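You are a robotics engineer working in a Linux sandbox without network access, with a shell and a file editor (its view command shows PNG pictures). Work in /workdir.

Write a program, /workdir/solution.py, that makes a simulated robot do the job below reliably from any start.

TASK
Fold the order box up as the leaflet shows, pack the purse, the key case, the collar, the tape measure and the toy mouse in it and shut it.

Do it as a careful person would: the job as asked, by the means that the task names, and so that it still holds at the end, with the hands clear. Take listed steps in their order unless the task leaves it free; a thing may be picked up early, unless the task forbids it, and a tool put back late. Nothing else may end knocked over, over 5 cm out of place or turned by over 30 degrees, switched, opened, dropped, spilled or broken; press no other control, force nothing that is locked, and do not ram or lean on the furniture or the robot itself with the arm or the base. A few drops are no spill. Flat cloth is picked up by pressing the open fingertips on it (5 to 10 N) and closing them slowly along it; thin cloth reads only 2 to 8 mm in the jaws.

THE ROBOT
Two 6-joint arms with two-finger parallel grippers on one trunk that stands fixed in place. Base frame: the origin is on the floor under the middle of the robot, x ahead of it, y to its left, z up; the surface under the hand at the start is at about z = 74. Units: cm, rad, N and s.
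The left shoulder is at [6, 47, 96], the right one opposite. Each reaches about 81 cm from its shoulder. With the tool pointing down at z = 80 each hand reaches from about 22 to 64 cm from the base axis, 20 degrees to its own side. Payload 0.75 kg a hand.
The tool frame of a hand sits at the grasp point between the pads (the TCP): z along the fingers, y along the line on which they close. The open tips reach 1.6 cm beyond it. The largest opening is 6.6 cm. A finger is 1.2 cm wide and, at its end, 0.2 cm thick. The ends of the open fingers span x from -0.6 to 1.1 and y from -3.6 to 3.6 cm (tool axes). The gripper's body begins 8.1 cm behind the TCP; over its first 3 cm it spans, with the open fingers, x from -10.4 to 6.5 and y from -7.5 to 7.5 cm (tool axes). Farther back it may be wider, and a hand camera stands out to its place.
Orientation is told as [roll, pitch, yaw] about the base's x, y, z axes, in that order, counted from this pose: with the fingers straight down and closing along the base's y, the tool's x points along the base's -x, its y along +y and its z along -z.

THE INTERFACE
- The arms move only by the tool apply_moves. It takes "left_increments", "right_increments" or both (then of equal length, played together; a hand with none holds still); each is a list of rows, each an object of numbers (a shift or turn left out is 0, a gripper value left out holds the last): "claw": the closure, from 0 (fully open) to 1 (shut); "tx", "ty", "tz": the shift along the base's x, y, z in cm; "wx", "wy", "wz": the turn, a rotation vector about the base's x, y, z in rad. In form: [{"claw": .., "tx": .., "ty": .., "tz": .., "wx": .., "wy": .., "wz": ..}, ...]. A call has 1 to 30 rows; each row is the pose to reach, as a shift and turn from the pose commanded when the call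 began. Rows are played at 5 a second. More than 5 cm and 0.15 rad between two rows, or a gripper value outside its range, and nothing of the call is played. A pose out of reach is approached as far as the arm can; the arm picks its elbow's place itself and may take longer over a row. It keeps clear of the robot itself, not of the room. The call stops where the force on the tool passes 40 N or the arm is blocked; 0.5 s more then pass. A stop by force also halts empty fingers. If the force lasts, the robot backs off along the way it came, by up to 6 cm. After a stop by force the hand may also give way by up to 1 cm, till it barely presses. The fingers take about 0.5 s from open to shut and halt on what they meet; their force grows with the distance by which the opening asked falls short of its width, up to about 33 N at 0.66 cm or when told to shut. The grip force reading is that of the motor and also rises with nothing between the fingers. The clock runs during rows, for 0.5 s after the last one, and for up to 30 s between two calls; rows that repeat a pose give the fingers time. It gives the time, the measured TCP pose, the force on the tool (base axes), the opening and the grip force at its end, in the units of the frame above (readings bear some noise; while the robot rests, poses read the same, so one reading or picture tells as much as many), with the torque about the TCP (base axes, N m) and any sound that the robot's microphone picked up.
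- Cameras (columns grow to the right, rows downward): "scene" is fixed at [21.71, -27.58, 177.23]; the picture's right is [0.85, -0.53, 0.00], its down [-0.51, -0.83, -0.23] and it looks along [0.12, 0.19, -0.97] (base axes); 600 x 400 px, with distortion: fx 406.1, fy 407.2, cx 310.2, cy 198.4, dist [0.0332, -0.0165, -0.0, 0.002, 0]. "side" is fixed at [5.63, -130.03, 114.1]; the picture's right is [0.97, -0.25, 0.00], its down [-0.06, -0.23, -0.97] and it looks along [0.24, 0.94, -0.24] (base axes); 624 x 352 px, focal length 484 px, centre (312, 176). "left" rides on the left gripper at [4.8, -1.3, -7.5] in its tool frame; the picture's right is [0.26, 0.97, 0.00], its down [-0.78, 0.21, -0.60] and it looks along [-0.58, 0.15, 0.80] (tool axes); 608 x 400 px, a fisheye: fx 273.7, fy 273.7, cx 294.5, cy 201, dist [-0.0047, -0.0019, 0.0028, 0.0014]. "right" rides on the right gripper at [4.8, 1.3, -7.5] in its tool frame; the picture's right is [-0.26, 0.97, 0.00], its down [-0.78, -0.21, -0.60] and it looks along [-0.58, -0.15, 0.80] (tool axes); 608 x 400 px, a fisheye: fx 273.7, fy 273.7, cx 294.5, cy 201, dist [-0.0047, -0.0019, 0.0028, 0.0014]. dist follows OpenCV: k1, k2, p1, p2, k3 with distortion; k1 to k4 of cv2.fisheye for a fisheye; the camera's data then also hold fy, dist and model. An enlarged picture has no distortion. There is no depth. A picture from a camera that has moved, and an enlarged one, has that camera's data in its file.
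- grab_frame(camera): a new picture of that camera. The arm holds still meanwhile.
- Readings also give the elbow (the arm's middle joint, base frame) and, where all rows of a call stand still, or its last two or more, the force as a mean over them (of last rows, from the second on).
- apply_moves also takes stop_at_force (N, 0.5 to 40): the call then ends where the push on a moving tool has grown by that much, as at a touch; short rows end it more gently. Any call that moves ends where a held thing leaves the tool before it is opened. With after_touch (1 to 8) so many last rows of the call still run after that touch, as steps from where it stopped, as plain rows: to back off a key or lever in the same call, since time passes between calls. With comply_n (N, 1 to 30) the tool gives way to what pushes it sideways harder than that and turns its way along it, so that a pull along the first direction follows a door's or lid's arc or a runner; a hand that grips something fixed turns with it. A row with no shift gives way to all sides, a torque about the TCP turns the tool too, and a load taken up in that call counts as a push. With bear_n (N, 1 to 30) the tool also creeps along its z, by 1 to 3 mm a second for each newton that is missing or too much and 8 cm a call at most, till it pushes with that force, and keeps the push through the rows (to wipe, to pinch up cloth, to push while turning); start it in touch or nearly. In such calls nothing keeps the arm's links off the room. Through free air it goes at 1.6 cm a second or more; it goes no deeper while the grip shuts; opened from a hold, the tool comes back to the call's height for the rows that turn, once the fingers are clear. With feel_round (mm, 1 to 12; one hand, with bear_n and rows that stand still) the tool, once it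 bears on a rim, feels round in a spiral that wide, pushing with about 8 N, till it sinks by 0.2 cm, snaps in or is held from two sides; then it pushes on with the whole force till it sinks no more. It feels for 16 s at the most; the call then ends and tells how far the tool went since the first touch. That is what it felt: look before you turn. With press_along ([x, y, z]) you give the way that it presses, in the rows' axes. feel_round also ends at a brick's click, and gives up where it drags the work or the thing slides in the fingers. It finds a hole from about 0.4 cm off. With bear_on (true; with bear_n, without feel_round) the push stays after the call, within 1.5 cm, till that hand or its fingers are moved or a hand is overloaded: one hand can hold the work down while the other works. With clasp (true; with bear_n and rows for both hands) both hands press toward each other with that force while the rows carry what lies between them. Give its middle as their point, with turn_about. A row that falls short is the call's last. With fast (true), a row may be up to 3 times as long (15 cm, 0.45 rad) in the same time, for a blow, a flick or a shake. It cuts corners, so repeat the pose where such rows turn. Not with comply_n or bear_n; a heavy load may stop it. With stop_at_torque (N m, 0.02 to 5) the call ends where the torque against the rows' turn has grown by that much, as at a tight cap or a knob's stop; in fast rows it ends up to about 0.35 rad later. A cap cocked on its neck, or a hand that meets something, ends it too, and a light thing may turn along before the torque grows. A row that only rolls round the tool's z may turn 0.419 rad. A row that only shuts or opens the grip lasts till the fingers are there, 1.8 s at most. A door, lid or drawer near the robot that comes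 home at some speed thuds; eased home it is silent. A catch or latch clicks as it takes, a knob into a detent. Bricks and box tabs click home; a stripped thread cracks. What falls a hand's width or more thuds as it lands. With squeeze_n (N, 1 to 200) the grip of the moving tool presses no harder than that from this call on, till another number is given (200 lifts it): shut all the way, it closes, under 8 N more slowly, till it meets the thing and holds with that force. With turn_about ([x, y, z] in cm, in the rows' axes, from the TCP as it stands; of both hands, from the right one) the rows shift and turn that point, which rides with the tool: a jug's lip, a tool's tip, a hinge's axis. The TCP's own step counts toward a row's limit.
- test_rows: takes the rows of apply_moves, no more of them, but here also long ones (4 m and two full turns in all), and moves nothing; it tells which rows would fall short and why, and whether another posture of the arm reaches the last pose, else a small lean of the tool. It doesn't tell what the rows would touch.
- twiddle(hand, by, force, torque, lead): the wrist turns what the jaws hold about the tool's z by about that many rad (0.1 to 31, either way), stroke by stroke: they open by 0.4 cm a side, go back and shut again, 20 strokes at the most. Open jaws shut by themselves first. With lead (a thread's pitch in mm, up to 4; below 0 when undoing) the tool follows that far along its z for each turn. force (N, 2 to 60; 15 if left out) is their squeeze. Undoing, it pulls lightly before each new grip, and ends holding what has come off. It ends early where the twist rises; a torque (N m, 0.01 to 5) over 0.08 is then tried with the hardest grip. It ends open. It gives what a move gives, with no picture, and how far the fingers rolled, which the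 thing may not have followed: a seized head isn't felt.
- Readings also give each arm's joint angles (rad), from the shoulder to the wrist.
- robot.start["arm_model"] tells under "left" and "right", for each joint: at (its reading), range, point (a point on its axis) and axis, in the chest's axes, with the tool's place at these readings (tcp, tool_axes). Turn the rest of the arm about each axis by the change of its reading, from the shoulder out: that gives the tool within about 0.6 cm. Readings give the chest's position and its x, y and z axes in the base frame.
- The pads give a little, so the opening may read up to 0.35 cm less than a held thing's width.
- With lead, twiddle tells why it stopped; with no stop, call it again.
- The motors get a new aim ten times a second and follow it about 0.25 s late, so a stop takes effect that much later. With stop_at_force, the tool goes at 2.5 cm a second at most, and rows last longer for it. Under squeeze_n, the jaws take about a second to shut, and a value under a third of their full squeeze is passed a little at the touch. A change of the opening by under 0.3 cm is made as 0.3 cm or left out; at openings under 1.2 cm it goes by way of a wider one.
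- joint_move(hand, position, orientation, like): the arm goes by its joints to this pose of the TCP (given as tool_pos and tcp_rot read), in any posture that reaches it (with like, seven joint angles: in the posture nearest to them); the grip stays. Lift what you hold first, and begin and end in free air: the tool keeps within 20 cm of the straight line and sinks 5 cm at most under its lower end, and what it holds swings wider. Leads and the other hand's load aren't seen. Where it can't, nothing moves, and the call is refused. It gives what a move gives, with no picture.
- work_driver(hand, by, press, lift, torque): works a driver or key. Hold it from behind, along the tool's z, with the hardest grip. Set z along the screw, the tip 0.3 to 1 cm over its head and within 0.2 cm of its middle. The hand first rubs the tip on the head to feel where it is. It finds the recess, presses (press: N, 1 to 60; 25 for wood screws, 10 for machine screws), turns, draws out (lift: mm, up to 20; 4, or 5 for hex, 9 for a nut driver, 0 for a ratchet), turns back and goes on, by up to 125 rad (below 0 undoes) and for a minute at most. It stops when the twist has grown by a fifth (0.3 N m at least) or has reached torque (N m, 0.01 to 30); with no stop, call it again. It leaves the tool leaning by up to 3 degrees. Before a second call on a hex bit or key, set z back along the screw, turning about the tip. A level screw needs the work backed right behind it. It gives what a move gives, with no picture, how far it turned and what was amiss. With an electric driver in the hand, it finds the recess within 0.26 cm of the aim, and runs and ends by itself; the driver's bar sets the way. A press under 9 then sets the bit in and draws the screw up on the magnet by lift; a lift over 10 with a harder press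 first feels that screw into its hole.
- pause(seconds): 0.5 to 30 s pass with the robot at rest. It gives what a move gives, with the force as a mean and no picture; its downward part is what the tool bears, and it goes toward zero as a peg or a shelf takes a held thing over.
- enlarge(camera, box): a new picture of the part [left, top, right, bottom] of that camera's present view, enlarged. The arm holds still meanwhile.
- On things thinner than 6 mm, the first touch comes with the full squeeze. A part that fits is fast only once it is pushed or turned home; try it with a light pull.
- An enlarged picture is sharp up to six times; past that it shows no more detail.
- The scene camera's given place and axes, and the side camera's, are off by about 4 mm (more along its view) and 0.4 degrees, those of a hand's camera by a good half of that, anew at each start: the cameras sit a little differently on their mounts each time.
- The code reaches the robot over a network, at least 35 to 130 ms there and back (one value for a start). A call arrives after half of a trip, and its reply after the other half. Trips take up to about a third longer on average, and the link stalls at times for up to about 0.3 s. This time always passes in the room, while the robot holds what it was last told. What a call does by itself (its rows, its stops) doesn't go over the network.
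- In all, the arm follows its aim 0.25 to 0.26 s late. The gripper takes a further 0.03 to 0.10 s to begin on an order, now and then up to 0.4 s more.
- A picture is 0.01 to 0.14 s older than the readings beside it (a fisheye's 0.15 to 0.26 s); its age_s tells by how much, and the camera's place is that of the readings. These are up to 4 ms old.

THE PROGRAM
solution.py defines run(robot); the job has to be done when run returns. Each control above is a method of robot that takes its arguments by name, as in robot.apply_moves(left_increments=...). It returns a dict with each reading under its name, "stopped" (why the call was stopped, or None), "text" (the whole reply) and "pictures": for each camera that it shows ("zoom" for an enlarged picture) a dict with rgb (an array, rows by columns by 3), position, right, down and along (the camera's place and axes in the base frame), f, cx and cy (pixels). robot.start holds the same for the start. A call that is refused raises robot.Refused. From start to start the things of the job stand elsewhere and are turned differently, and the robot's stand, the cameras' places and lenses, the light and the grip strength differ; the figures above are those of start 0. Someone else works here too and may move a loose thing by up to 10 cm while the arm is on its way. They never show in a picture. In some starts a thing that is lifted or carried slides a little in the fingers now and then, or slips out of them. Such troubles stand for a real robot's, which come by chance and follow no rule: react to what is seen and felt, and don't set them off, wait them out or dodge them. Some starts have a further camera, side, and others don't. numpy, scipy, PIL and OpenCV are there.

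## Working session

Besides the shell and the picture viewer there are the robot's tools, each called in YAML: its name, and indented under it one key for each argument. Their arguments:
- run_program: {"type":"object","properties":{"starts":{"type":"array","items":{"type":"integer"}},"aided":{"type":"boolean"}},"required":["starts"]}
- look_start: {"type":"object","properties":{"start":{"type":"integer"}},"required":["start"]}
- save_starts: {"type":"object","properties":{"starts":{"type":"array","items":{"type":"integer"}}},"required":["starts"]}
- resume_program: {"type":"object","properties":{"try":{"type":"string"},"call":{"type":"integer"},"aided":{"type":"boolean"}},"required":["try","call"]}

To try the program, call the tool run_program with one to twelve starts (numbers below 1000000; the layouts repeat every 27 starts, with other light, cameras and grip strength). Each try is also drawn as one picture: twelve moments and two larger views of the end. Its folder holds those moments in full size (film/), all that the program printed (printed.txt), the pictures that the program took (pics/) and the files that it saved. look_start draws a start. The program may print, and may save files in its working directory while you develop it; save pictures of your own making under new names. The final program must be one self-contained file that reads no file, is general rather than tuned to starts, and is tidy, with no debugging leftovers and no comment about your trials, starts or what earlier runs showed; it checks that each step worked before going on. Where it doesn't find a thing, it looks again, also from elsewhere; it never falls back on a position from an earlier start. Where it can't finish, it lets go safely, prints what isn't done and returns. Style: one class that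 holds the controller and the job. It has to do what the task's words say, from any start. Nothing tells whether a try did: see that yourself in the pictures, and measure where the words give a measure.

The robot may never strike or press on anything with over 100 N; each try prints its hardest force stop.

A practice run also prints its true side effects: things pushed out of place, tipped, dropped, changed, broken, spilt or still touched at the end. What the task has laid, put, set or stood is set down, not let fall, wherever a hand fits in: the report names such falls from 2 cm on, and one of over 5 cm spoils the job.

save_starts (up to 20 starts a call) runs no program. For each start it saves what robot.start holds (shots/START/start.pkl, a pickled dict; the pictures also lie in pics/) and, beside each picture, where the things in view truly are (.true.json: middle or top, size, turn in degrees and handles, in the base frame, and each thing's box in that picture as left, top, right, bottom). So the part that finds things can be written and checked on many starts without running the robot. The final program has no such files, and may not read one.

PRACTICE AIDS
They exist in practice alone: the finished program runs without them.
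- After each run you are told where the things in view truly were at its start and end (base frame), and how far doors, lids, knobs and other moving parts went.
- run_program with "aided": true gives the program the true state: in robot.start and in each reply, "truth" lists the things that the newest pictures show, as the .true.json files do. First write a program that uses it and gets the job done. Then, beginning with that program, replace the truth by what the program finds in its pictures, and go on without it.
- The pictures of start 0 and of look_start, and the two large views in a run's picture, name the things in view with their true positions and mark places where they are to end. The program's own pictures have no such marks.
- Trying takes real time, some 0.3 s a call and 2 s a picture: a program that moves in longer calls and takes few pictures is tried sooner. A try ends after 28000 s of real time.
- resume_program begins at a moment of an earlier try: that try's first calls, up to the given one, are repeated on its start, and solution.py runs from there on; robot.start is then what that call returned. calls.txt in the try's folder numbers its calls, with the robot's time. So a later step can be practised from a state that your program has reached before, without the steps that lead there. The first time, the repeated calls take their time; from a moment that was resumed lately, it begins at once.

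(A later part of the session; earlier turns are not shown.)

```bash
cd /workdir; cat src/00_head.py src/10_arms.py
```

```text
"""Folds the order box, packs the five goods in it and shuts it.

Units are cm, rad and s.  The box frame (u, v, z) has its origin under the middle of the base
panel, u across the box, v toward the front wall and z up from the table.
"""
import contextlib
import itertools
import re
from types import SimpleNamespace

import cv2
import numpy as np
from scipy import ndimage
from scipy.optimize import least_squares
from scipy.spatial.transform import Rotation

HANDS = ('left', 'right')
UP = np.array([0., 0., 1.])
HOME = np.diag([-1., 1., -1.])      # tool axes at roll = pitch = yaw = 0
JOINTS = [0, 1, 3, 4, 5, 6]         # the third reading belongs to no joint
ROW = ('tx', 'ty', 'tz', 'wx', 'wy', 'wz')
OPEN = 6.6
TIP = np.array([0.25, 0., 1.6])     # middle between the fingertips, in tool axes
CARD = 0.15
FREE = np.zeros(3)                  # no push
STIFFNESS = np.array([150, 290, 450, 95, 95, 20.]) * 100    # of the joints, N cm per rad

# Points on the outside of the shut fingers and of the gripper's body, in tool axes.
FINGERS = np.array([(.25 + side * (.6 + flare), finger * (.01 + out * (.2 + flare)), 1.6 - back)
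                    for back in (0, .8, 1.6, 2.4, 3.5, 5, 6.5, 8) for flare in [.36 * min(back, 6.5)]
                    for side in (-1, 0, 1) for finger in (-1, 1) for out in (0, 1)])
BODY = np.array([*itertools.product((-2.5, 2.5), (-7.5, -4, 0, 4, 7.5), (-8.1, -11)),
                 *itertools.product((-10.4, -6), (-3, 0, 3), (-9.5, -15)),
                 *itertools.product((4.5, 6.5), (-3, 0, 3), (-7.5, -11))])
FLY_X = 51.                         # the hands travel sideways no farther out than this
WORK = (53, 57, 63.5, 64), (17.5, 9, 7, -99)       # x and y of the line that the folding keeps to the right of

# The panels of the blank: what each hangs on, the way it lies from its crease, and its outline, which begins
# on that crease and runs anticlockwise.  Those on the far side (u > 0) are mirrored to the near side.
PANELS = {
    'base': (None, (0, 0), ((9.1, -8.45), (9.1, 8.45))),
    'front wall': ('base', (0, 1), ((9., 8.45), (9., 13.8))),
    'wall top': ('front wall', (0, 1), ((8.9, 13.8), (8.9, 14.3))),
    'inner wall': ('wall top', (0, 1), ((8.9, 14.3), (8.58, 19.69), (6.9, 19.69), (6.6, 19.89), (3.6, 19.89),
                                        (3.3, 19.69))),
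    'back wall': ('base', (0, -1), ((-9., -8.45), (-9., -14.))),
    'lid': ('back wall', (0, -1), ((-8.8, -14.), (-8.8, -30.1))),
    'flap': ('lid', (0, -1), ((-8.3, -30.1), (-7.1, -34.7))),
    'far wall': ('base', (1, 0), ((9.1, -8.2), (14.53, -8.2), (14.53, 8.25), (9.1, 8.25))),
    'far front ear': ('far wall', (0, 1), ((14.39, 8.25), (14.39, 12.25), (13.38, 14.29), (9.3, 14.29), (9.3, 8.25))),
    'far back ear': ('far wall', (0, -1), ((9.3, -8.2), (9.3, -14.09), (13.35, -14.09), (14.38, -12.08),
                                           (14.38, -8.2))),
    'far wing': ('lid', (1, 0), ((8.8, -29.59), (13.45, -27.73), (13.46, -19.5), (12.55, -17.67), (11.58, -16.18),
                                 (10.57, -15.1), (9.75, -14.58), (8.8, -14.3))),
}
for _name, (_parent, _way, _outline) in list(PANELS.items()):
    _mirrored = tuple((-u, v) for u, v in _outline[::-1])
    if _name.startswith('far'):
        PANELS[_name.replace('far', 'near')] = (_parent.replace('far', 'near'), (-_way[0], _way[1]), _mirrored)
    else:
        PANELS[_name] = (_parent, _way, _outline + _mirrored)

# Colours are log(red / green) and log(blue / green) against the white card.
WOOD, MAT = np.array([.165, -.27]), np.array([.3, -.04])
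# The goods in the order of packing: size, squareness of the outline, colour and its spread, range of
# brightness, and their place in the box.
GOODS = {name: SimpleNamespace(size=size, squareness=squareness, colour=colour, spread=spread, light=light, slot=slot)
         for name, size, squareness, colour, spread, light, slot in (
             ('toy mouse', (4.5, 2.6), 2, (.04, -.035), .14, (.22, .8), (0, 0)),
             ('key case', (5.6, 3.), 7, (-.44, -.29), .36, (.15, .9), (4.6, -3.4)),
             ('purse', (5., 4.2), 7, (-.33, .39), .4, (.15, .9), (-4.6, -3.2)),
             ('tape measure', (4.1, 4.1), 2, (.24, -1.05), .45, (.45, 1.3), (4.3, 2.7)),
             ('collar', (4., 4.), 2, (.56, -.03), .26, (.1, .6), (-4.3, 2.7)))}

# An arm's errors: zero, play and sag of each joint, then shift and turn of its camera's mount.
ERROR_MEAN = np.r_[np.zeros(12), np.radians([0, .2, .5, 0, 0, 0]), np.zeros(6)]
ERROR_SPREAD = np.r_[np.radians([1, 1, 1, 2.5, 1.5, 2.5]), np.radians([.08, .08, .08, .15, .1, .25]),
                     np.radians([.01, .6, 1, 1, 1, .01]), [.22] * 3, [.0045] * 3]


def spacing():
    """Weights on the panels' corners for points every half centimetre round them and just beyond; and their counts."""
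    outlines = [np.array(outline) for _, _, outline in PANELS.values()]
    corners, weights, counts = iter(np.eye(sum(map(len, outlines)))), [], []
    for outline in outlines:
        own, before = [next(corners) for _ in outline], len(weights)
        for k in range(len(outline)):
            count = int(2 * np.linalg.norm(outline[k] - outline[k - 1])) + 1
            weights += [[own[k - 1] + (own[k] - own[k - 1]) * (step + more) / count for more in (.5, .6)]
                        for step in range(count)]
        counts.append(len(weights) - before)
    return *np.moveaxis(weights, 1, 0), counts


BETWEEN = spacing()


class Trouble(Exception):
    """A step did not work out."""


def unit(v):
    return np.asarray(v, float) / np.linalg.norm(v)


def turn(rotvec):
    return cv2.Rodrigues(np.asarray(rotvec, float))[0]


def rotvec(matrix):
    return Rotation.from_matrix(matrix).as_rotvec()


def axes(fingers, closing):
    """Tool axes with the fingers along one direction, closing as nearly as can be along another."""
    z = unit(fingers)
    y = unit(closing - z * (z @ closing))
    return np.c_[np.cross(y, z), y, z]


def heading(degrees):
    return np.array([np.cos(np.radians(degrees)), np.sin(np.radians(degrees)), 0.])


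def project(cam, points):
    x, y, z = np.moveaxis((points - cam.position) @ cam.axes, -1, 0)
    k = cam.dist
    if cam.model == 'fisheye':
        r = np.hypot(x, y) + 1e-12
        t = np.minimum(np.arctan2(r, z), 1.5)
        gain = t * (1 + k[0] * t ** 2 + k[1] * t ** 4 + k[2] * t ** 6 + k[3] * t ** 8) / r
        x, y = x * gain, y * gain
    else:
        x, y = x / np.maximum(z, 1e-3), y / np.maximum(z, 1e-3)
        if k is not None:
            r = np.minimum(x * x + y * y, 2)
            gain = 1 + k[0] * r + k[1] * r ** 2 + k[4] * r ** 3
            x, y = (x * gain + 2 * k[2] * x * y + k[3] * (r + 2 * x * x),
                    y * gain + 2 * k[3] * x * y + k[2] * (r + 2 * y * y))
    return np.stack([cam.cx + cam.fx * x, cam.cy + cam.fy * y], -1)


def nudged(cam, change):
    """The camera shifted by change[:3] and turned by change[3:]."""
    return SimpleNamespace(**{**vars(cam), 'position': cam.position + change[:3],
                              'axes': turn(change[3:]) @ cam.axes})


def plan(scale, low=(10, -75), high=(85, 55)):
    """A grid of points on the table's plan, so many to the centimetre; rows run along x."""
    return np.stack(np.meshgrid(*(np.arange(a, b, 1 / scale) for a, b in zip(low, high)), indexing='ij'), -1)


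def contrast(tint, light, size):
    """How much each point differs from what lies so many points round it."""
    shade = np.clip(128 + 100 * np.dstack([tint, .3 * np.log(light)]), 0, 255).astype(np.uint8)
    return np.linalg.norm(shade.astype(float) - cv2.medianBlur(shade, size), axis=-1) / 100


def match(values, pattern):
    """The sum of the values under a pattern, for each of its places."""
    return cv2.matchTemplate(values.astype(np.float32), pattern.astype(np.float32), cv2.TM_CCORR)


def sample(image, pixels):
    """The picture's colours at these places; black beyond its border."""
    return np.stack([ndimage.map_coordinates(image[..., k], [pixels[..., 1], pixels[..., 0]], order=1)
                     for k in range(3)], -1)


class BoxJob:
    """The controller of the two arms and the job that they do."""

    def __init__(self, robot):
        self.robot = robot
        self.table = 74.
        self.box = np.array([40., 0, 0])        # x, y and yaw of the base panel
        self.folds = dict.fromkeys(PANELS, 0.)      # degrees by which each panel is turned up
        self.scene_error = np.zeros(6)
        self.scene = self.camera(robot.start['pictures']['scene'])
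        self.views = []                 # pictures of the flat blank, for the calibration
        self.places = []                # where the blank lay in them
        self.touches = []               # joint readings of fingertips that press on it
        self.white = {}                 # the card's colour in each camera
        self.heights = None             # of what stands about, over the plan of the table
        self.standing = False           # whether the box's walls are up
        self.goods = {}                 # x, y and yaw of each
        self.holder = None              # the hand that presses the box on the table
        self.carrying = False
        self.clicks = 0                 # heard so far
        self.leaflet = 99.              # x of the foot of the leaflet behind the work
        self.arms = {}
        for hand in HANDS:
            model = robot.start['arm_model'][hand]
            chest = np.array(robot.start['chest position'], float)
            axis = np.array(model['axis'], float)[JOINTS]
            self.arms[hand] = SimpleNamespace(
                at=np.array(model['at'])[JOINTS], limits=np.array(model['range'])[JOINTS],
                point=np.array(model['point'])[JOINTS] + chest, axis=axis / np.linalg.norm(axis, axis=1)[:, None],
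                tcp=np.array(model['tcp']) + chest,
                tool=Rotation.from_matrix(np.array(model['tool_axes']).T).as_matrix(),
                error=ERROR_MEAN.copy(), way=np.ones(6), opening=OPEN, lost=True, parked=False)
        self.take(robot.start)

    # ---------------------------------------------------------------- arms

    def take(self, reply):
        self.reply = reply
        self.clicks += sum(line.count('click') for line in reply['text'].splitlines() if line.startswith('heard'))
        for hand, arm in self.arms.items():
            arm.read = np.array(reply[hand + '_joint angles'])[JOINTS]

    def forward(self, arm, q):
        """TCP, tool axes, Jacobian and the weight on each joint, at joint angles q."""
        rot, shift, points, ways = np.eye(3), np.zeros(3), [], []
        for point, axis, angle in zip(arm.point, arm.axis, q - arm.at):
            points.append(rot @ point + shift)
            ways.append(rot @ axis)
            step = turn(ways[-1] * angle)
            rot, shift = step @ rot, step @ (shift - points[-1]) + points[-1]
        tcp, points, ways = rot @ arm.tcp + shift, np.array(points), np.array(ways)
        weight = np.zeros(6)
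        for mass, centre, carriers in ((.35, points[2], 2), (.65, points[4], 3), (.25, tcp, 5)):
            weight[:carriers] -= mass * np.cross(ways, centre - points)[:carriers, 2] / 100
        return SimpleNamespace(tcp=tcp, tool=rot @ arm.tool, points=points, weight=weight,
                               jacobian=np.vstack([np.cross(ways, tcp - points).T, ways.T]))

    def inverse(self, arm, tcp, tool, q):
        """Joint angles near q for this pose, or None."""
        q, scale = np.array(q, float), np.array([1, 1, 1, 30, 30, 30.])
        for _ in range(50):
            now = self.forward(arm, q)
            miss = np.r_[tcp - now.tcp, rotvec(tool @ now.tool.T)] * scale
            if np.abs(miss).max() < 2e-3:
                break
            jac = now.jacobian * scale[:, None]
            step = np.linalg.solve(jac.T @ jac + .3 * np.eye(6), jac.T @ miss)
            q += step * min(1, .3 / np.abs(step).max())
        inside = (q > arm.limits[:, 0] + .03).all() and (q < arm.limits[:, 1] - .03).all()
        return q if inside and np.abs(miss).max() < .05 and q[2] > .3 else None

    def posture(self, hand, tcp, tool):
        """The joint angles, with the elbow up and the forearm unrolled, for a pose; or None."""
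        arm = self.arms[hand]
        was, out = arm.point[4] - arm.point[1], tcp - np.linalg.norm(arm.tcp - arm.point[4]) * tool[:, 2] - arm.point[1]
        if np.linalg.norm(out) > np.linalg.norm(arm.point[[1, 4]] - arm.point[2], axis=1).sum() + 1:
            return None
        waist = arm.at[0] + arm.axis[0, 2] * np.arctan2(np.cross(was, out)[2], was[:2] @ out[:2])
        q = np.array([waist, .4, 1.4, 0, 1.2, 0])
        pose = self.forward(arm, q)
        q[5] = np.clip(rotvec(tool @ pose.tool.T) @ pose.jacobian[3:, 5], -2.9, 2.9)
        q = self.inverse(arm, tcp, tool, q)
        return q if q is not None and abs(q[3]) < 1.75 and q[4] > .15 else None

    def reaches(self, hand, point, tool):
        """Whether the fingertips come to a point with some bend of the elbow and roll of the wrist to spare."""
        postures = (self.posture(hand, point - tool @ TIP - tool[:, 2] * back, tool) for back in (0, 8))
        return all(q is not None and q[2] > .42 and abs(q[5]) < 2.8 for q in postures)

    @staticmethod
    def deviation(error, way, weight):
        """How far the joints truly stand from their readings."""
        return error[:6] + error[6:12] * way + error[12:18] * weight

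    @staticmethod
    def lag(way, weight):
        """How far the joints' readings come to rest from their aim, by friction and weight."""
        forth = np.array([-3, -4 + 16 * weight[1], -2, -4, -4, -3])
        back = np.array([3, 5 + 75 * weight[1], 14, 4, 4, 3])
        return ((way > 0) * forth + (way < 0) * back) / 1000

    def angles(self, hand):
        arm = self.arms[hand]
        return arm.read + self.deviation(arm.error, arm.way, self.forward(arm, arm.read).weight)

    def tip(self, hand, finger=0):
        """Where a fingertip (finger = 1 or -1, on the tool's y) or the middle between them is."""
        now = self.forward(self.arms[hand], self.angles(hand))
        return now.tcp + now.tool @ (TIP + [0, finger * self.arms[hand].opening / 2, 0])

    def aim(self, hand, finger=0):
        """Where it has been sent."""
        arm = self.arms[hand]
        return arm.goal[0] + arm.goal[1] @ (TIP + [0, finger * arm.opening / 2, 0])

    def synchronise(self, hand, rise=1.):
        """Rises a little by a move to an absolute pose, so that the commanded pose is known."""
        arm = self.arms[hand]
        now = self.forward(arm, arm.read)
        place = now.tcp + rise * UP
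        self.take(self.robot.joint_move(hand=hand, position=place.tolist(),
                                        orientation=Rotation.from_matrix(now.tool @ HOME).as_euler('xyz').tolist()))
        arm.command = self.inverse(arm, place, now.tool, arm.read)
        if arm.command is None:
            arm.command = arm.read.copy()
        arm.origin, arm.lost = (place, now.tool), False
        self.settle(hand)

    def settle(self, hand):
        """Takes the hand's present pose for its goal."""
        arm = self.arms[hand]
        arm.last = self.angles(hand)
        now = self.forward(arm, arm.last)
        arm.goal, arm.push = (now.tcp, now.tool), FREE

    def line(self, hand, stops, finger=0, step=1.5):
        """Poses along straight lines through stops of (fingertip, tool axes, opening, push); None keeps one."""
        arm = self.arms[hand]
        was, poses = (self.aim(hand, finger), arm.goal[1], arm.opening, arm.push), []
        for stop in stops:
            stop = (*stop, None, None, None) if isinstance(stop, tuple) else (stop, None, None, None)
            to = tuple(old if new is None else new for old, new in zip(was, stop))
            swing = rotvec(to[1] @ was[1].T)
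            count = int(max(np.linalg.norm(to[0] - was[0]) / step, np.linalg.norm(swing) / .08,
                            abs(to[2] - was[2]) / (2 * step), np.linalg.norm(to[3] - was[3]) / 6)) + 1
            for share in np.arange(1, count + 1) / count:
                point, opening, push = (was[k] + (to[k] - was[k]) * share for k in (0, 2, 3))
                tool = turn(swing * share) @ was[1]
                lever = tool @ (TIP + [0, finger * opening / 2, 0])
                poses.append((point - lever, tool, opening, np.r_[push, np.cross(lever, push)]))
            was = to
        return poses

    def commands(self, hand, poses):
        """The joint aims that bring the hand truly along these poses, with their pushes."""
        arm = self.arms[hand]
        q, last, way, plan = self.angles(hand), arm.last, arm.way, []
        for tcp, tool, opening, wrench in poses:
            q = self.inverse(arm, tcp, tool, q)
            if q is None:
                raise Trouble(f'the {hand} hand does not reach {tcp.round(1)}')
            pose = self.forward(arm, q)
            strain = pose.jacobian.T @ wrench / STIFFNESS
            moving = np.abs(q + .3 * strain - last) > .0015
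            new_way = np.where(moving, np.sign(q + .3 * strain - last), way)
            friction = [self.deviation(arm.error, w, pose.weight) + self.lag(w, pose.weight) for w in (way, new_way)]
            if not plan and (new_way != way)[1:3].any():     # take up the friction before setting off
                plan.append((arm.command + friction[0] - friction[1], arm.opening))
            way, last = new_way, np.where(moving, q + .3 * strain, last)
            before, aim = plan[-1][0] if plan else arm.command, q + strain - friction[1]
            shift, swing = np.linalg.norm((pose.jacobian @ (aim - before)).reshape(2, 3), axis=1)
            plan += [(part, opening) for part in np.linspace(before, aim, int(max(shift / 4.8, swing / .145)) + 2)[1:]]
        return plan, way, last

    def play(self, paths, rest=0, **options):
        """Moves the hands together along their poses and rests there for so many rows."""
        plans = {}
        for hand, poses in paths.items():
            arm = self.arms[hand]
            plans[hand], arm.way, arm.last = self.commands(hand, poses)
            arm.goal, arm.push, arm.parked = poses[-1][:2], poses[-1][3][:3], False
        count, first, slips = max(map(len, plans.values())) + rest, 0, 0
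        while first < count:
            standing = {hand: [(arm.command, None)] for hand, arm in self.arms.items()}
            rows = {hand: self.rows(hand, [plan[min(k, len(plan) - 1)] for k in range(first, min(first + 30, count))])
                    for hand, plan in plans.items()}
            stop = self.send(rows, **options)
            if not stop:
                first += 30
                continue
            # Card that touches both fingers passes for a held thing, and the robot stops when it lets go.
            slip, slips = re.search(r'row (\d+).*held thing left', stop), slips + 1
            if not slip or self.carrying or slips > 6:
                for hand, arm in self.arms.items():
                    arm.way = np.zeros(6)
                    self.settle(hand)
                raise Trouble(f'a move was stopped: {stop}')
            first, plans = first + int(slip[1]) - 1, {**standing, **plans}

    def rows(self, hand, plan):
        """The rows of one call for these joint aims and openings."""
        arm, rows = self.arms[hand], []
        for arm.command, opening in plan:
            pose = self.forward(arm, arm.command)
            row = np.r_[pose.tcp - arm.origin[0], rotvec(pose.tool @ arm.origin[1].T)]
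            rows.append(dict(zip(ROW, row.round(6).tolist())))
            if opening not in (None, arm.opening):
                rows[-1]['claw'], arm.opening = float(np.clip(1 - opening / OPEN, 0, 1)), opening
        arm.origin = pose.tcp, pose.tool
        return rows

    def send(self, rows, **options):
        """Plays rows; if they fail, it tells why, and both hands' aims are then where they stand."""
        try:
            self.take(self.robot.apply_moves(**{hand + '_increments': rows[hand] for hand in rows}, **options))
            stop = self.reply['stopped']
            for short in re.finditer(r'short by ([\d.]+) cm and ([\d.]+) rad', self.reply['text']):
                stop = stop or (short[0] if float(short[1]) > 1 or float(short[2]) > .1 else None)
                for hand in rows:
                    self.arms[hand].lost = True
        except self.robot.Refused as refusal:
            stop = str(refusal)
        if stop:
            for hand, arm in self.arms.items():
                pose = self.forward(arm, arm.read)
                arm.command, arm.origin, arm.lost = arm.read.copy(), (pose.tcp, pose.tool), True
                arm.opening = self.width(hand)
        return stop

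    def width(self, hand):
        return float(np.clip(self.reply[hand + '_grip_width'], 0, OPEN))

    def move(self, hand, *stops, finger=0, step=1.5, rest=0, **options):
        self.play({hand: self.line(hand, stops, finger, step)}, rest, **options)

    def flight(self, hand, point, tool, opening=None, finger=0, step=4.):
        """Poses of a flight through free air: the wrist unwinds, and the hand keeps back from the leaflets."""
        def straight(one, other):
            return np.linspace(one, other, int(np.ceil(abs(one[0] - other[0]) / 2.5)) + 1)[1:]

        arm = self.arms[hand]
        if arm.lost:
            self.synchronise(hand)
        opening = arm.opening if opening is None else opening
        tcp = point - tool @ (TIP + [0, finger * opening / 2, 0])
        start, end = self.angles(hand), self.posture(hand, tcp, tool)
        if end is None:
            raise Trouble(f'the {hand} hand does not reach {tcp.round(1)}')
        begin = self.forward(arm, start)
        first, last = (np.minimum(place, [FLY_X, np.inf, np.inf]) for place in (begin.tcp, tcp))
        speeds = [self.forward(arm, start + (end - start) * share).jacobian @ (end - start) for share in (0, .5, 1)]
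        count = int(max(max(np.linalg.norm(s[:3]) / step, np.linalg.norm(s[3:]) / .125) for s in speeds)) + 2
        poses = [(place, begin.tool, arm.opening) for place in straight(begin.tcp, first)]
        for share in np.arange(1, count + 1) / count:
            pose, place = self.forward(arm, start + (end - start) * share), first + (last - first) * share
            poses.append((np.r_[place[:2], max(place[2], pose.tcp[2])], pose.tool,
                          arm.opening + (opening - arm.opening) * share))
        poses += [(place, tool, opening) for place in straight(last, tcp)]
        return [(*pose, np.zeros(6)) for pose in poses]

    def fly(self, hand, point, tool, opening=None, finger=0, rest=0):
        self.play({hand: self.flight(hand, point, tool, opening, finger)}, rest)

    def grip(self, hand, opening, newtons, rows=1):
        """Closes the fingers toward an opening, no harder than that; gives the opening they come to."""
        self.send({hand: [{'claw': 1 - opening / OPEN}] * rows}, squeeze_n=newtons)
        self.arms[hand].opening = self.width(hand)
        return self.arms[hand].opening

    def wait(self, seconds):
        self.take(self.robot.pause(seconds=seconds))

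    def park(self, *hands):
        """Draws the hands back and takes them out of the scene camera's view of the work."""
        hands, low = [hand for hand in hands if not self.arms[hand].parked], {}
        for hand in hands:
            fingers, height = self.arms[hand].goal[1][:, 2], self.aim(hand)[2] - self.table
            if height < 8:
                low[hand] = self.line(hand, [(self.aim(hand) + .6 * UP, None, None, FREE),
                                             self.aim(hand) + (9 - height) * fingers / min(fingers[2], -.7)], step=2.5)
        if low:
            self.play(low)
        if hands:
            self.play({hand: self.flight(hand, np.array([26, 46 if hand == 'left' else -52, self.table + 27]), HOME)
                       for hand in hands}, rest=1)
        for hand in hands:
            self.arms[hand].parked = True
            self.holder = None if hand == self.holder else self.holder

    def let_go(self):
        """Opens the fingers and parks the hands."""
        self.carrying = False
        for hand in HANDS:
            if not self.arms[hand].parked:
                self.grip(hand, min(OPEN, self.width(hand) + 1), 200)
                self.settle(hand)
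        self.park(*HANDS)

    def recover(self, trouble):
        print(f'Trying again, as {trouble}.')
        self.let_go()
```

```bash
cd /workdir; cat src/25_goods.py src/40_job.py src/90_tail.py
```

```text
    # ---------------------------------------------------------------- the goods

    def off_box(self):
        """How far each point of the plan is from the box."""
        mask = self.silhouette([(corners[:, 1::-1] - [-75, 10]) * 2 for corners in self.panels()], plan(2).shape)
        return ndimage.distance_transform_edt(1 - mask) / 2

    def map_table(self):
        """Notes how high things stand about the table, and finds the goods; the hands are parked."""
        cam, grid = self.overhead(), plan(2)
        self.balance(cam)
        tint, light = self.tints(cam, grid)
        share = np.clip((tint - WOOD) @ (MAT - WOOD) / ((MAT - WOOD) ** 2).sum(), 0, 1)
        foreign = np.linalg.norm(tint - WOOD - share[..., None] * (MAT - WOOD), axis=-1) > .12
        spotted = contrast(tint, light, 11) > .09
        bare = self.off_box() > 1.3
        bulky = ndimage.binary_opening(foreign & bare, np.ones((12, 12)))
        behind = ndimage.median_filter(foreign, 7) & bare & (grid[..., 0] > 52)
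        leaflets = ndimage.binary_opening(behind, np.ones((17, 5)))
        self.heights = np.maximum(4.2 * bulky, np.minimum(27, np.maximum.accumulate(leaflets, 0).cumsum(0)))
        self.heights[grid[..., 0] < 18] = 12
        self.leaflet = grid[leaflets & (np.abs(grid[..., 1] + 17) < 25), 0].min(initial=99)
        self.find(*GOODS)
        for x, y, _ in self.goods.values():
            bare &= np.linalg.norm(grid - [x, y], axis=-1) > 3.8
        small = ndimage.binary_opening((foreign | spotted) & bare, np.ones((2, 2)))
        self.heights = np.maximum(self.heights, 2.5 * small)

    @staticmethod
    def read_plan(values, points):
        return ndimage.map_coordinates(values, np.moveaxis((points[..., :2] - [10, -75]) * 2, -1, 0),
                                       order=1, mode='nearest')

    def relief(self, name):
        """The heights over the plan of all but this good."""
        grid, heights = plan(2), self.heights.copy()
        for other, (x, y, yaw) in self.goods.items():
            if other != name:
                heights = np.maximum(heights, 2 * (self.outside(other, grid - [x, y], yaw) < .1))
        if self.standing:
            u, v, _ = np.moveaxis(self.local(np.insert(grid, 2, 0, -1)), -1, 0)
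            walls = np.abs(np.maximum(np.abs(u) - 9.1, np.abs(v) - 8.2)) < .3
            lid = (np.abs(u) < 9.4) & (-30 < v) & (v < -8.4)
            heights = np.maximum(heights, np.where(lid, -.7 * v - 2, 5.6 * walls))
        return heights

    @staticmethod
    def outside(name, offsets, yaw):
        """How far these offsets from a good's middle lie outside its outline."""
        good, offsets = GOODS[name], offsets + 1e-6
        share = np.linalg.norm(offsets @ turn(yaw * UP)[:2, :2] / good.size * 2, ord=good.squareness, axis=-1)
        return np.linalg.norm(offsets, axis=-1) * (1 - 1 / share)

    def spot(self, cam, name, middle, reach):
        """Seeks a good by colour and outline in a picture, that far round a point of the plan; True if it was found."""
        def directions(values):
            """The slope's angle, doubled, and its square."""
            dx, dy = np.gradient(values, 1 / scale, axis=(0, 1))
            xx, yy, xy = ((one * other).sum(-1, keepdims=True) for one, other in ((dx, dx), (dy, dy), (dx, dy)))
            return np.dstack([xx - yy, 2 * xy]), xx + yy

        good, scale = GOODS[name], 4 if reach > 15 else 8
        grid = plan(scale, np.subtract(middle, reach + 4), np.add(middle, reach + 4))
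        tint, light = self.tints(cam, grid, 1.)
        alike = (np.clip(3.5 * (1 - np.linalg.norm(tint - good.colour, axis=-1) / good.spread), 0, 1)
                 * (good.light[0] < light) * (light < good.light[1]))
        edges, strength = directions(cv2.GaussianBlur(np.dstack([tint, .3 * np.log(light)]), (0, 0), .1 * scale))
        edges /= np.maximum(strength, .01)
        ears = np.clip((tint - [.11, -.1]) / .07, 0, 1).prod(-1) * (light > .5) * (name == 'toy mouse')
        ears -= ndimage.grey_opening(ears, int(1.3 * scale))
        offsets, best = plan(scale, (-4, -4), (4.01, 4.01)), (.46, None)
        for yaw in np.radians(np.arange(0, 180 if good.size[0] > good.size[1] else 1, 24 / scale)):
            off = self.outside(name, offsets, yaw)
            inside, rim = (off < 0) & (off > (-.9 if name == 'collar' else -9)), np.abs(off[..., None]) < .15
            outline = np.divide(*directions(off[..., None]), where=rim, out=np.zeros_like(offsets))
            score = match(np.maximum(alike, ears), inside / inside.sum()) * match(edges, outline / rim.sum())
            if name == 'toy mouse' and reach > 5:       # its pink ears tell it from shadows and other grey things
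                score -= np.maximum(0, .3 - 2 * match(ears, inside) / scale ** 2)
            if score.max() > best[0]:
                row, column = np.unravel_index(score.argmax(), score.shape)
                best = score.max(), np.r_[grid[row + 4 * scale, column + 4 * scale], yaw]
        self.score = best[0]  #D
        if best[1] is not None:
            self.goods[name] = best[1]
        return best[1] is not None

    def find(self, *names):
        """Finds goods anywhere on the table: from above, and failing that with the left hand's camera."""
        def pictures():
            for x, y, radius in ((34, 12, 20), (58, 12, 20), (46, -10, 22), (46, 32, 22), (46, 0, 45)):
                yield self.overhead(np.array([x, y, self.table]), radius)
            for x, y in ((58, 18), (44, 8), (36, 22), (48, 34), (48, -2), (34, -5)):
                point = np.array([x, y, self.table + 15])
                self.fly('left', point, self.leaning('left', point, 25), OPEN, rest=2)
                yield self.snap('left')

        for cam in pictures():
            names = [name for name in names if not self.spot(cam, name, (47, 5), 36)]
            if not names:
                return
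        raise Trouble(f'the {" and the ".join(names)} is not to be seen')

    def approach(self, hands, name, point, closings, height=.9, like=None):
        """The best way for a hand to be round a good at a point: clear of other things and within reach.

        closings are (direction, the good's width that way, cost); like is a lean to keep near to.
        """
        heights, ways = ndimage.maximum_filter(self.relief(name), 3), []
        leans, tilts = (0, 8, -8, 16, -16, 23, -23, 29, -29, 34, -34, 39, -39, -44), (0, 7, -7, 14, -14)
        for (yaw, width, cost), lean, tilt, flip in itertools.product(closings, leans, tilts, (0, np.pi)):
            tool = turn((yaw + flip - np.pi / 2) * UP) @ turn([np.radians(tilt), 0, 0])
            tool = tool @ turn([0, np.radians(lean), 0]) @ HOME
            opening = min(OPEN, width + (2 if like is None else 1))
            low = .3 + .6 * abs(tool[2, 0]) + width / 2 * abs(tool[2, 1])
            tip = np.r_[point[:2], self.table + height] + tool[:, 2] * (.9 - low) / -tool[2, 2]
            hull = tip + (np.r_[FINGERS + np.sign(FINGERS) * [0, opening / 2, 0], BODY] - TIP) @ tool.T
            room = self.read_plan(heights, hull)
            clash = np.max(np.where(room > .5, room + .6, 0) + self.table - hull[:, 2], initial=0)
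            clash += np.max(self.table + 2.2 - hull[len(FINGERS):, 2], initial=0)
            cost += abs(lean) + 3 * abs(tilt) + 25 * clash + (0 if like is None else 1.2 * abs(lean - like))
            for hand in hands:
                swing = np.linalg.norm(rotvec(tool @ self.arms[hand].goal[1].T))
                ways.append(SimpleNamespace(hand=hand, tip=tip, tool=tool, yaw=yaw, width=width, opening=opening,
                                            lean=lean, cost=cost + 2 * swing + 40 * (hand == 'right')))
        for way in sorted(ways, key=lambda way: way.cost):
            if self.reaches(way.hand, way.tip, way.tool):
                return way
        raise Trouble(f'no hand reaches the {name} at {np.round(point[:2])}')

    def grasp(self, name):
        """The best way to take a good as it lies."""
        place, (length, width) = self.goods[name], GOODS[name].size
        across = place[2] + np.pi / 2
        closings = {'purse': [(across, width, 0), (place[2], length, 8)],
                    'key case': [(across, width, 0), (place[2], length, 45)],
                    'toy mouse': [(across + off, width + 2 * off ** 2, 250 * off ** 2)
                                  for off in (0, .2, -.2, .45, -.45)]}
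        all_round = [(yaw, width, 0) for yaw in np.arange(12) * np.pi / 12]
        return self.approach(HANDS, name, place, closings.get(name, all_round))

    def pick(self, name):
        """Takes hold of a good, looking at it once more from close above; gives the way it is held."""
        was, way = self.goods[name], self.grasp(name)
        self.fly(way.hand, way.tip - 8.5 * way.tool[:, 2], way.tool, OPEN, rest=2)
        cam = self.snap(way.hand)
        seen = self.spot(cam, name, was[:2], 5)
        shift, swing = np.r_[self.goods[name][:2] - was[:2], 0], np.sin(self.goods[name][2] - was[2])
        steep = np.linalg.norm(cam.position[:2] - was[:2]) < .55 * (cam.position[2] - self.table)
        print('  pick', name, way.hand, 'lean', way.lean, 'w', round(way.width, 1), 'shift', shift[:2], round(swing * 57), 'score', round(self.score, 2), 'steep' * int(steep))  #D
        if not seen or np.linalg.norm(shift) > (1 if steep else 1.8) or abs(swing) > (.3 if steep else .5):
            raise Trouble(f'the {name} has moved')
        way.tip = way.tip + shift * steep       # a slanting view is less exact than that from overhead
        self.move(way.hand, (way.tip - 3 * way.tool[:, 2], None, way.opening), step=2)
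        self.move(way.hand, way.tip, step=.8, rest=1)
        self.watch(name, way, 'down')  #D
        way.width, expected = self.grip(way.hand, 0, 8 if name == 'toy mouse' else 14, 2), way.width
        print('  width', way.width)  #D
        if not GOODS[name].size[1] - .7 < way.width < expected + .8:
            raise Trouble(f'the {name} is not in the fingers')
        return way

    def set_down(self, name, held, point, closings):
        """Carries a held good to a point, no higher than need be, and sets it down."""
        hand, heights = held.hand, ndimage.maximum_filter(self.relief(name), 17)
        way = self.approach([hand], name, point, [(yaw, held.width, 0) for yaw in closings], like=held.lean)
        track, tools, *_ = map(np.array, zip(*self.flight(hand, way.tip, way.tool, step=1)))
        tilts = np.linalg.norm((tools @ held.tool[2])[:, :2], axis=1)       # of the good, along the track
        lift = (np.max(np.clip(self.read_plan(heights, track), 2, 6.5) + 2.8 * tilts) + 1.1) * UP
        way.tip = way.tip + (.05 + tilts[-1]) * UP
        print('  put', name, np.round(point[:2], 1), 'lean', way.lean, 'lift', lift[2].round(1))  #D
        self.carrying = True
        self.move(hand, held.tip + lift, step=1.2)
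        self.play({hand: self.flight(hand, way.tip + lift, way.tool, step=2.5)})
        self.move(hand, way.tip + 1.2 * UP, step=1.5)
        self.move(hand, (way.tip, None, None, -1.5 * UP), step=.5, rest=1)
        self.carrying = False
        self.goods[name][:2] = point[:2]
        self.grip(hand, min(OPEN, held.width + 1.1), 200, 2)
        self.move(hand, (way.tip - 3 * way.tool[:, 2], None, None, FREE), way.tip - 6 * way.tool[:, 2],
                  (way.tip - 9 * way.tool[:, 2], None, OPEN))

    def free_spot(self, name, hand):
        """A clear place for a good: beside the work, or, for the right hand, where the left one can take it over."""
        grid = plan(2)
        x, y = np.moveaxis(grid, -1, 0)
        room = ndimage.distance_transform_edt(self.relief(name) < .5) / 2
        far = {side: np.linalg.norm(grid - arm.point[1, :2], axis=-1) for side, arm in self.arms.items()}
        cost = (20 * np.maximum(0, GOODS[name].size[0] / 2 + 1.3 - room) + 1.5 * np.maximum(0, 5.5 - room)
                + .2 * np.linalg.norm(grid - [46, 18], axis=-1) + .5 * np.maximum(0, far[hand] - 58)
                + np.maximum(0, 11 - ndimage.distance_transform_edt(self.heights < 5) / 2))
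        if hand == 'left':
            cost += 30 * (self.off_box() < 3.5) + 5 * np.maximum(0, np.interp(x, *WORK) + 2.5 - y)
        else:
            cost += (30 if self.standing else 3) * (self.off_box() < 3.5) + 2 * np.maximum(0, far['left'] - 57)
        cost[(far[hand] > 64) | (far[hand] < 30) | (x < 31)] = np.inf
        return grid[np.unravel_index(cost.argmin(), cost.shape)]

    def lies_right(self, name, in_box):
        """Looks for a good; True if it lies in the box, or else clear of the folding and handy to the left hand."""
        self.park(*HANDS)
        if in_box:
            self.look()
        was = self.goods[name][:2]
        if not self.spot(self.overhead(np.r_[was, self.table], 13), name, was, 10):
            self.find(name)
            self.park(*HANDS)
        x, y, yaw = self.goods[name]
        print('  see', name, self.goods[name][:2] - was, round(self.score, 2))  #D
        if not in_box:
            clear = y > np.interp(x, *WORK) and self.read_plan(self.off_box(), np.array([[x, y]])) > 2.6
            return clear and self.grasp(name).hand == 'left'
        rim = plan(4, (-3, -3), (3, 3))
        u, v, _ = self.local(np.insert(rim[self.outside(name, rim, yaw) < 0] + [x, y], 2, 0, -1)).T
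        return np.abs(u).max() < 8.2 and -8.2 < v.min() and v.max() < 7.2

    def bring(self, name, into_box):
        """Sees to it that a good lies in the box, or else out of the way of the folding."""
        fallen = False
        for _ in range(10):
            if self.lies_right(name, into_box) and not fallen:
                return
            fallen = False
            try:
                held = self.pick(name)
                if into_box and held.hand == 'left' and held.width < 5.2:
                    across = self.box[2] + (0 if name == 'toy mouse' else np.pi / 2)
                    self.set_down(name, held, self.at(*GOODS[name].slot), [across])
                else:
                    self.set_down(name, held, self.free_spot(name, held.hand), np.radians(range(0, 180, 20)))
            except Trouble as trouble:
                fallen = self.carrying
                self.recover(trouble)
        raise Trouble(f'the {name} is not {"in the box" if into_box else "out of the way"}')

    # ---------------------------------------------------------------- the job

    def attempt(self, action, names, expected, settings, slack=0):
        """Does an action that gives a picture; then finds the box afresh, and how these panels stand."""
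        try:
            cam = action()
        except Trouble as trouble:
            self.recover(trouble)
            cam = self.overhead(self.at(0, -7), 30)
        self.folds.update(zip(names, expected))
        self.look()
        self.judge(cam, names, settings, slack)
        return self.folds[names[0]]

    def bend(self, name, action, expected, least, angles, slack=0):
        """Repeats an action till the panel stands at so many degrees at least."""
        for _ in range(9):
            if self.attempt(action, [name], [expected], [[angle] for angle in angles], slack) >= least:
                return
        raise Trouble(f'the {name} does not fold')

    def place(self, x, y, degrees=0., within=.7):
        """Slides the box till it lies at a place."""
        place = np.array([x, y, np.radians(degrees)])
        for attempt in range(9):
            if np.abs((self.box - place) * [1, 1, 22]).max() < within + min(.2 * attempt, .7):
                return
            self.park(*HANDS)
            try:
                self.shift_blank(place + (place - self.box) * [0, 0, .35])      # it turns less than the fingers
                self.box = place
            except Trouble as trouble:
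                self.recover(trouble)
            self.look()
        raise Trouble('the box does not slide to its place')

    def prepare(self):
        for hand in HANDS:
            self.synchronise(hand)
        self.park(*HANDS)
        for hand in HANDS:
            self.survey(hand)
        for hand in HANDS:
            self.sound(hand)
        self.calibrate()
        self.look()
        self.map_table()

    def clear_room(self):
        for name in sorted(GOODS, key=lambda name: -self.goods[name][1]):
            self.bring(name, into_box=False)
        self.look()

    def start_crease(self, name):
        def action():
            self.place(*place)
            return self.crack(*how, next(bites))

        near, far, bites = min(45., self.leaflet - 16.5), min(40.5, self.leaflet - 17.2), itertools.cycle((10, 8, 13))
        place, *how = {'inner wall': ((36.7, -15.3, 7), (-2.2, 19.69), (0, 1), 5.39, (1, 0), 1, 39, .72),
                       'near wall': ((near, -13), (-14.53, -4), (-1, 0), 5.43, (0, -1), -1, 33, .8),
                       'near wing': ((near, -13, 0, 1.6), (-13.45, -23), (-1, 0), 4.65, (0, -1), -1, 31, 1.1),
                       'far wall': ((far, -13), (14.53, -5), (1, 0), 5.43, (0, -1), -1, 31, .8),
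                       'far wing': ((far, -13, 0, 1.6), (13.45, -23), (1, 0), 4.65, (0, -1), -1, 30, 1.1),
                       'flap': ((far, -8.2), (0, -34.7), (0, -1), 4.6, (1, 0), 1, 30, 1.1)}[name]
        self.bend(name, action, 12, 7, range(0, 31), slack=3)

    def start_creases(self):
        for name in ('inner wall', 'near wall', 'near wing', 'far wall', 'far wing', 'flap'):
            self.start_crease(name)

    def stand(self, name, hold, expected, least, *how, **options):
        def action():
            if next(tries) and self.folds[name] < 20:       # the fingertip has not got under its edge
                self.folds[name] = 0
                self.start_crease(name)
                self.place(x, y)
            self.hold('left', *hold)
            return self.fold_over(name, *how, **options)

        (x, y, _), tries = self.box, itertools.count()
        self.bend(name, action, expected, least, range(0, 120))

    def raise_sides(self):
        self.place(min(40.5, self.leaflet - 17.2), -8.2)
        hold = (5, 28, 4, 18)
        self.stand('near wall', hold, 89, 80, (-9.1, -2), (-1, 0), (0, -1), 5.43, 150, 18, lean=6, tilt=8, slide=4)
        self.stand('far wall', hold, 90, 80, (9.1, -3), (1, 0), (0, -1), 5.43, 145, 18, lean=16, slide=2)

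    def turn_ear(self, name, hand, lean):
        def action():
            self.hold(*(('left', 5, 28, 4, 18) if hand == 'right' else ('right', -3.6, 35, 0, 18)))
            return self.fold_ear(name, hand, lean)

        self.folds[name] = -28
        self.bend(name, action, 88, 70, range(-60, 120, 2))

    def turn_ears(self):
        self.turn_ear('far back ear', 'right', 18)
        self.turn_ear('near back ear', 'right', 18)
        self.turn_ear('near front ear', 'left', 20)
        self.turn_ear('far front ear', 'left', 30)

    def lock_front(self):
        def action():
            self.hold('right', -3.6, 35, 0, 18)
            if self.folds['front wall'] < 30:
                self.raise_front()
            self.roll_front() if self.folds['front wall'] < 80 else self.straddle_front()
            return self.seat_front()

        locked, self.clicks = (90, 88, 92), 0
        for _ in range(5):
            standing = self.attempt(action, ('front wall', 'wall top', 'inner wall'), locked,
                                    [(0, 0, 11), (48, 0, 13), (50, 52, 61), locked]) > 80
            print('  clicks',self.clicks)  #D
            if standing and self.clicks >= 2:
                self.standing = True
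                return
        raise Trouble('the front wall does not lock')

    def ready_lid(self):
        self.place(38.8, 4.8)
        hold = (-15.5, 35, 5, 21)
        self.stand('near wing', hold, 95, 86, (-8.8, -24), (-1, 0), (0, -1), 4.65, 161, 5, lean=16)
        self.stand('far wing', hold, 97, 86, (8.8, -24), (1, 0), (0, -1), 4.65, 160, 5, lean=16)
        self.stand('flap', hold, 65, 45, (2, -30.1), (0, -1), (1, 0), 4.6, 118, 3, lean=5, tilt=20)
        self.park(*HANDS)

    def raise_back(self):
        def lift():
            self.hold('left', -1, 28, 4.5, 18)
            return self.lift_lid()

        def push():
            self.hold('left', -1, 28, 4.5, 18)
            return self.raise_lid()

        self.bend('back wall', lift, 18, 10, range(0, 60))
        self.bend('back wall', push, 34, 24, range(0, 70))

    def pack(self):
        for name in [*GOODS, *GOODS]:       # the second round finds them all in place
            self.bring(name, into_box=True)

    def close(self):
        names, covered = ('back wall', 'lid', 'flap'), False
        for _ in range(4):
            try:
                self.press_lid() if covered else self.shut()
            except Trouble as trouble:
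                self.recover(trouble)
            self.park(*HANDS)
            cam = self.overhead(self.at(0, -7), 30)
            covered = not any(self.spot(cam, name, self.goods[name][:2], 6) for name in ('tape measure', 'purse'))
            self.folds.update(zip(names, (90, 90, 90)))
            if not covered:
                self.judge(cam, names, [(wall, lid, 70) for wall in range(24, 67, 6) for lid in range(6, 49, 6)])
            self.look()
            if covered and self.lid_is_down():
                return
        raise Trouble('the lid does not shut')

    def work(self):
        steps = [('measure the arms', self.prepare), ('make room', self.clear_room),
                 ('start the creases', self.start_creases), ('raise the sides', self.raise_sides),
                 ('turn the ears in', self.turn_ears), ('lock the front wall', self.lock_front),
                 ('fold the wings and the flap', self.ready_lid), ('raise the back', self.raise_back),
                 ('pack the goods', self.pack), ('shut the lid', self.close)]
        for done, (_, step) in enumerate(steps):
            try:
                step()
            except (Trouble, self.robot.Refused) as trouble:
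                print(f'Stopped, as {trouble}. Still to do: {", ".join(what for what, _ in steps[done:])}.')
                with contextlib.suppress(Trouble, self.robot.Refused):
                    self.let_go()
                return
        print('The box is folded, packed and shut.')


def run(robot):
    BoxJob(robot).work()
```

```bash
cd /workdir; ls runs/092_start70 runs/092_start70/pics | head -80; cat runs/092_start70/printed.txt; tail -30 runs/092_start70/calls.txt | cut -c1-260
```

```text
runs/092_start70:
calls.txt
film
film.png
pics
printed.txt
solution.py

runs/092_start70/pics:
000_left.json
000_left.png
000_right.json
000_right.png
000_scene.json
000_scene.png
000_side.json
000_side.png
005_scene.json
005_scene.png
006_zoom.json
006_zoom.png
008_left.json
008_left.png
011_left.json
011_left.png
013_left.json
013_left.png
016_left.json
016_left.png
019_left.json
019_left.png
021_left.json
021_left.png
024_zoom.json
024_zoom.png
025_scene.json
025_scene.png
026_zoom.json
026_zoom.png
029_right.json
029_right.png
031_right.json
031_right.png
034_right.json
034_right.png
036_right.json
036_right.png
039_right.json
039_right.png
041_right.json
041_right.png
044_zoom.json
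044_zoom.png
077_zoom.json
077_zoom.png
079_scene.json
079_scene.png
080_zoom.json
080_zoom.png
081_zoom.json
081_zoom.png
082_zoom.json
082_zoom.png
083_zoom.json
083_zoom.png
084_zoom.json
084_zoom.png
085_zoom.json
085_zoom.png
088_left.json
088_left.png
101_zoom.json
101_zoom.png
102_zoom.json
102_zoom.png
104_zoom.json
104_zoom.png
Trying again, as a move was stopped: short by 1.1 cm and 0.052 rad.
Stopped, as the left hand does not reach [33.  21.8 77.2]. Still to do: start the creases, raise the sides, turn the ears in, lock the front wall, fold the wings and the flap, raise the back, pack the goods, shut the lid.
66 124.9 s enlarge
67 125.3 s enlarge
68 129.2 s apply_moves
69 129.3 s grab_frame
70 130.7 s apply_moves
71 132.4 s apply_moves
72 134.6 s apply_moves
73 136.2 s apply_moves
74 138.6 s apply_moves
75 139.8 s apply_moves
76 141.3 s apply_moves
77 143.3 s apply_moves
78 145.9 s apply_moves
79 150.4 s apply_moves
80 150.5 s enlarge
81 150.9 s enlarge
82 151.4 s enlarge
83 155.7 s apply_moves
84 157.1 s apply_moves
85 158.3 s apply_moves
86 160.2 s apply_moves
87 161.0 s apply_moves
88 164.8 s apply_moves
89 169.2 s joint_move
90 170.1 s joint_move
91 171.2 s apply_moves
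92 172.2 s apply_moves
93 173.6 s apply_moves
94 174.7 s apply_moves
95 175.9 s apply_moves
```

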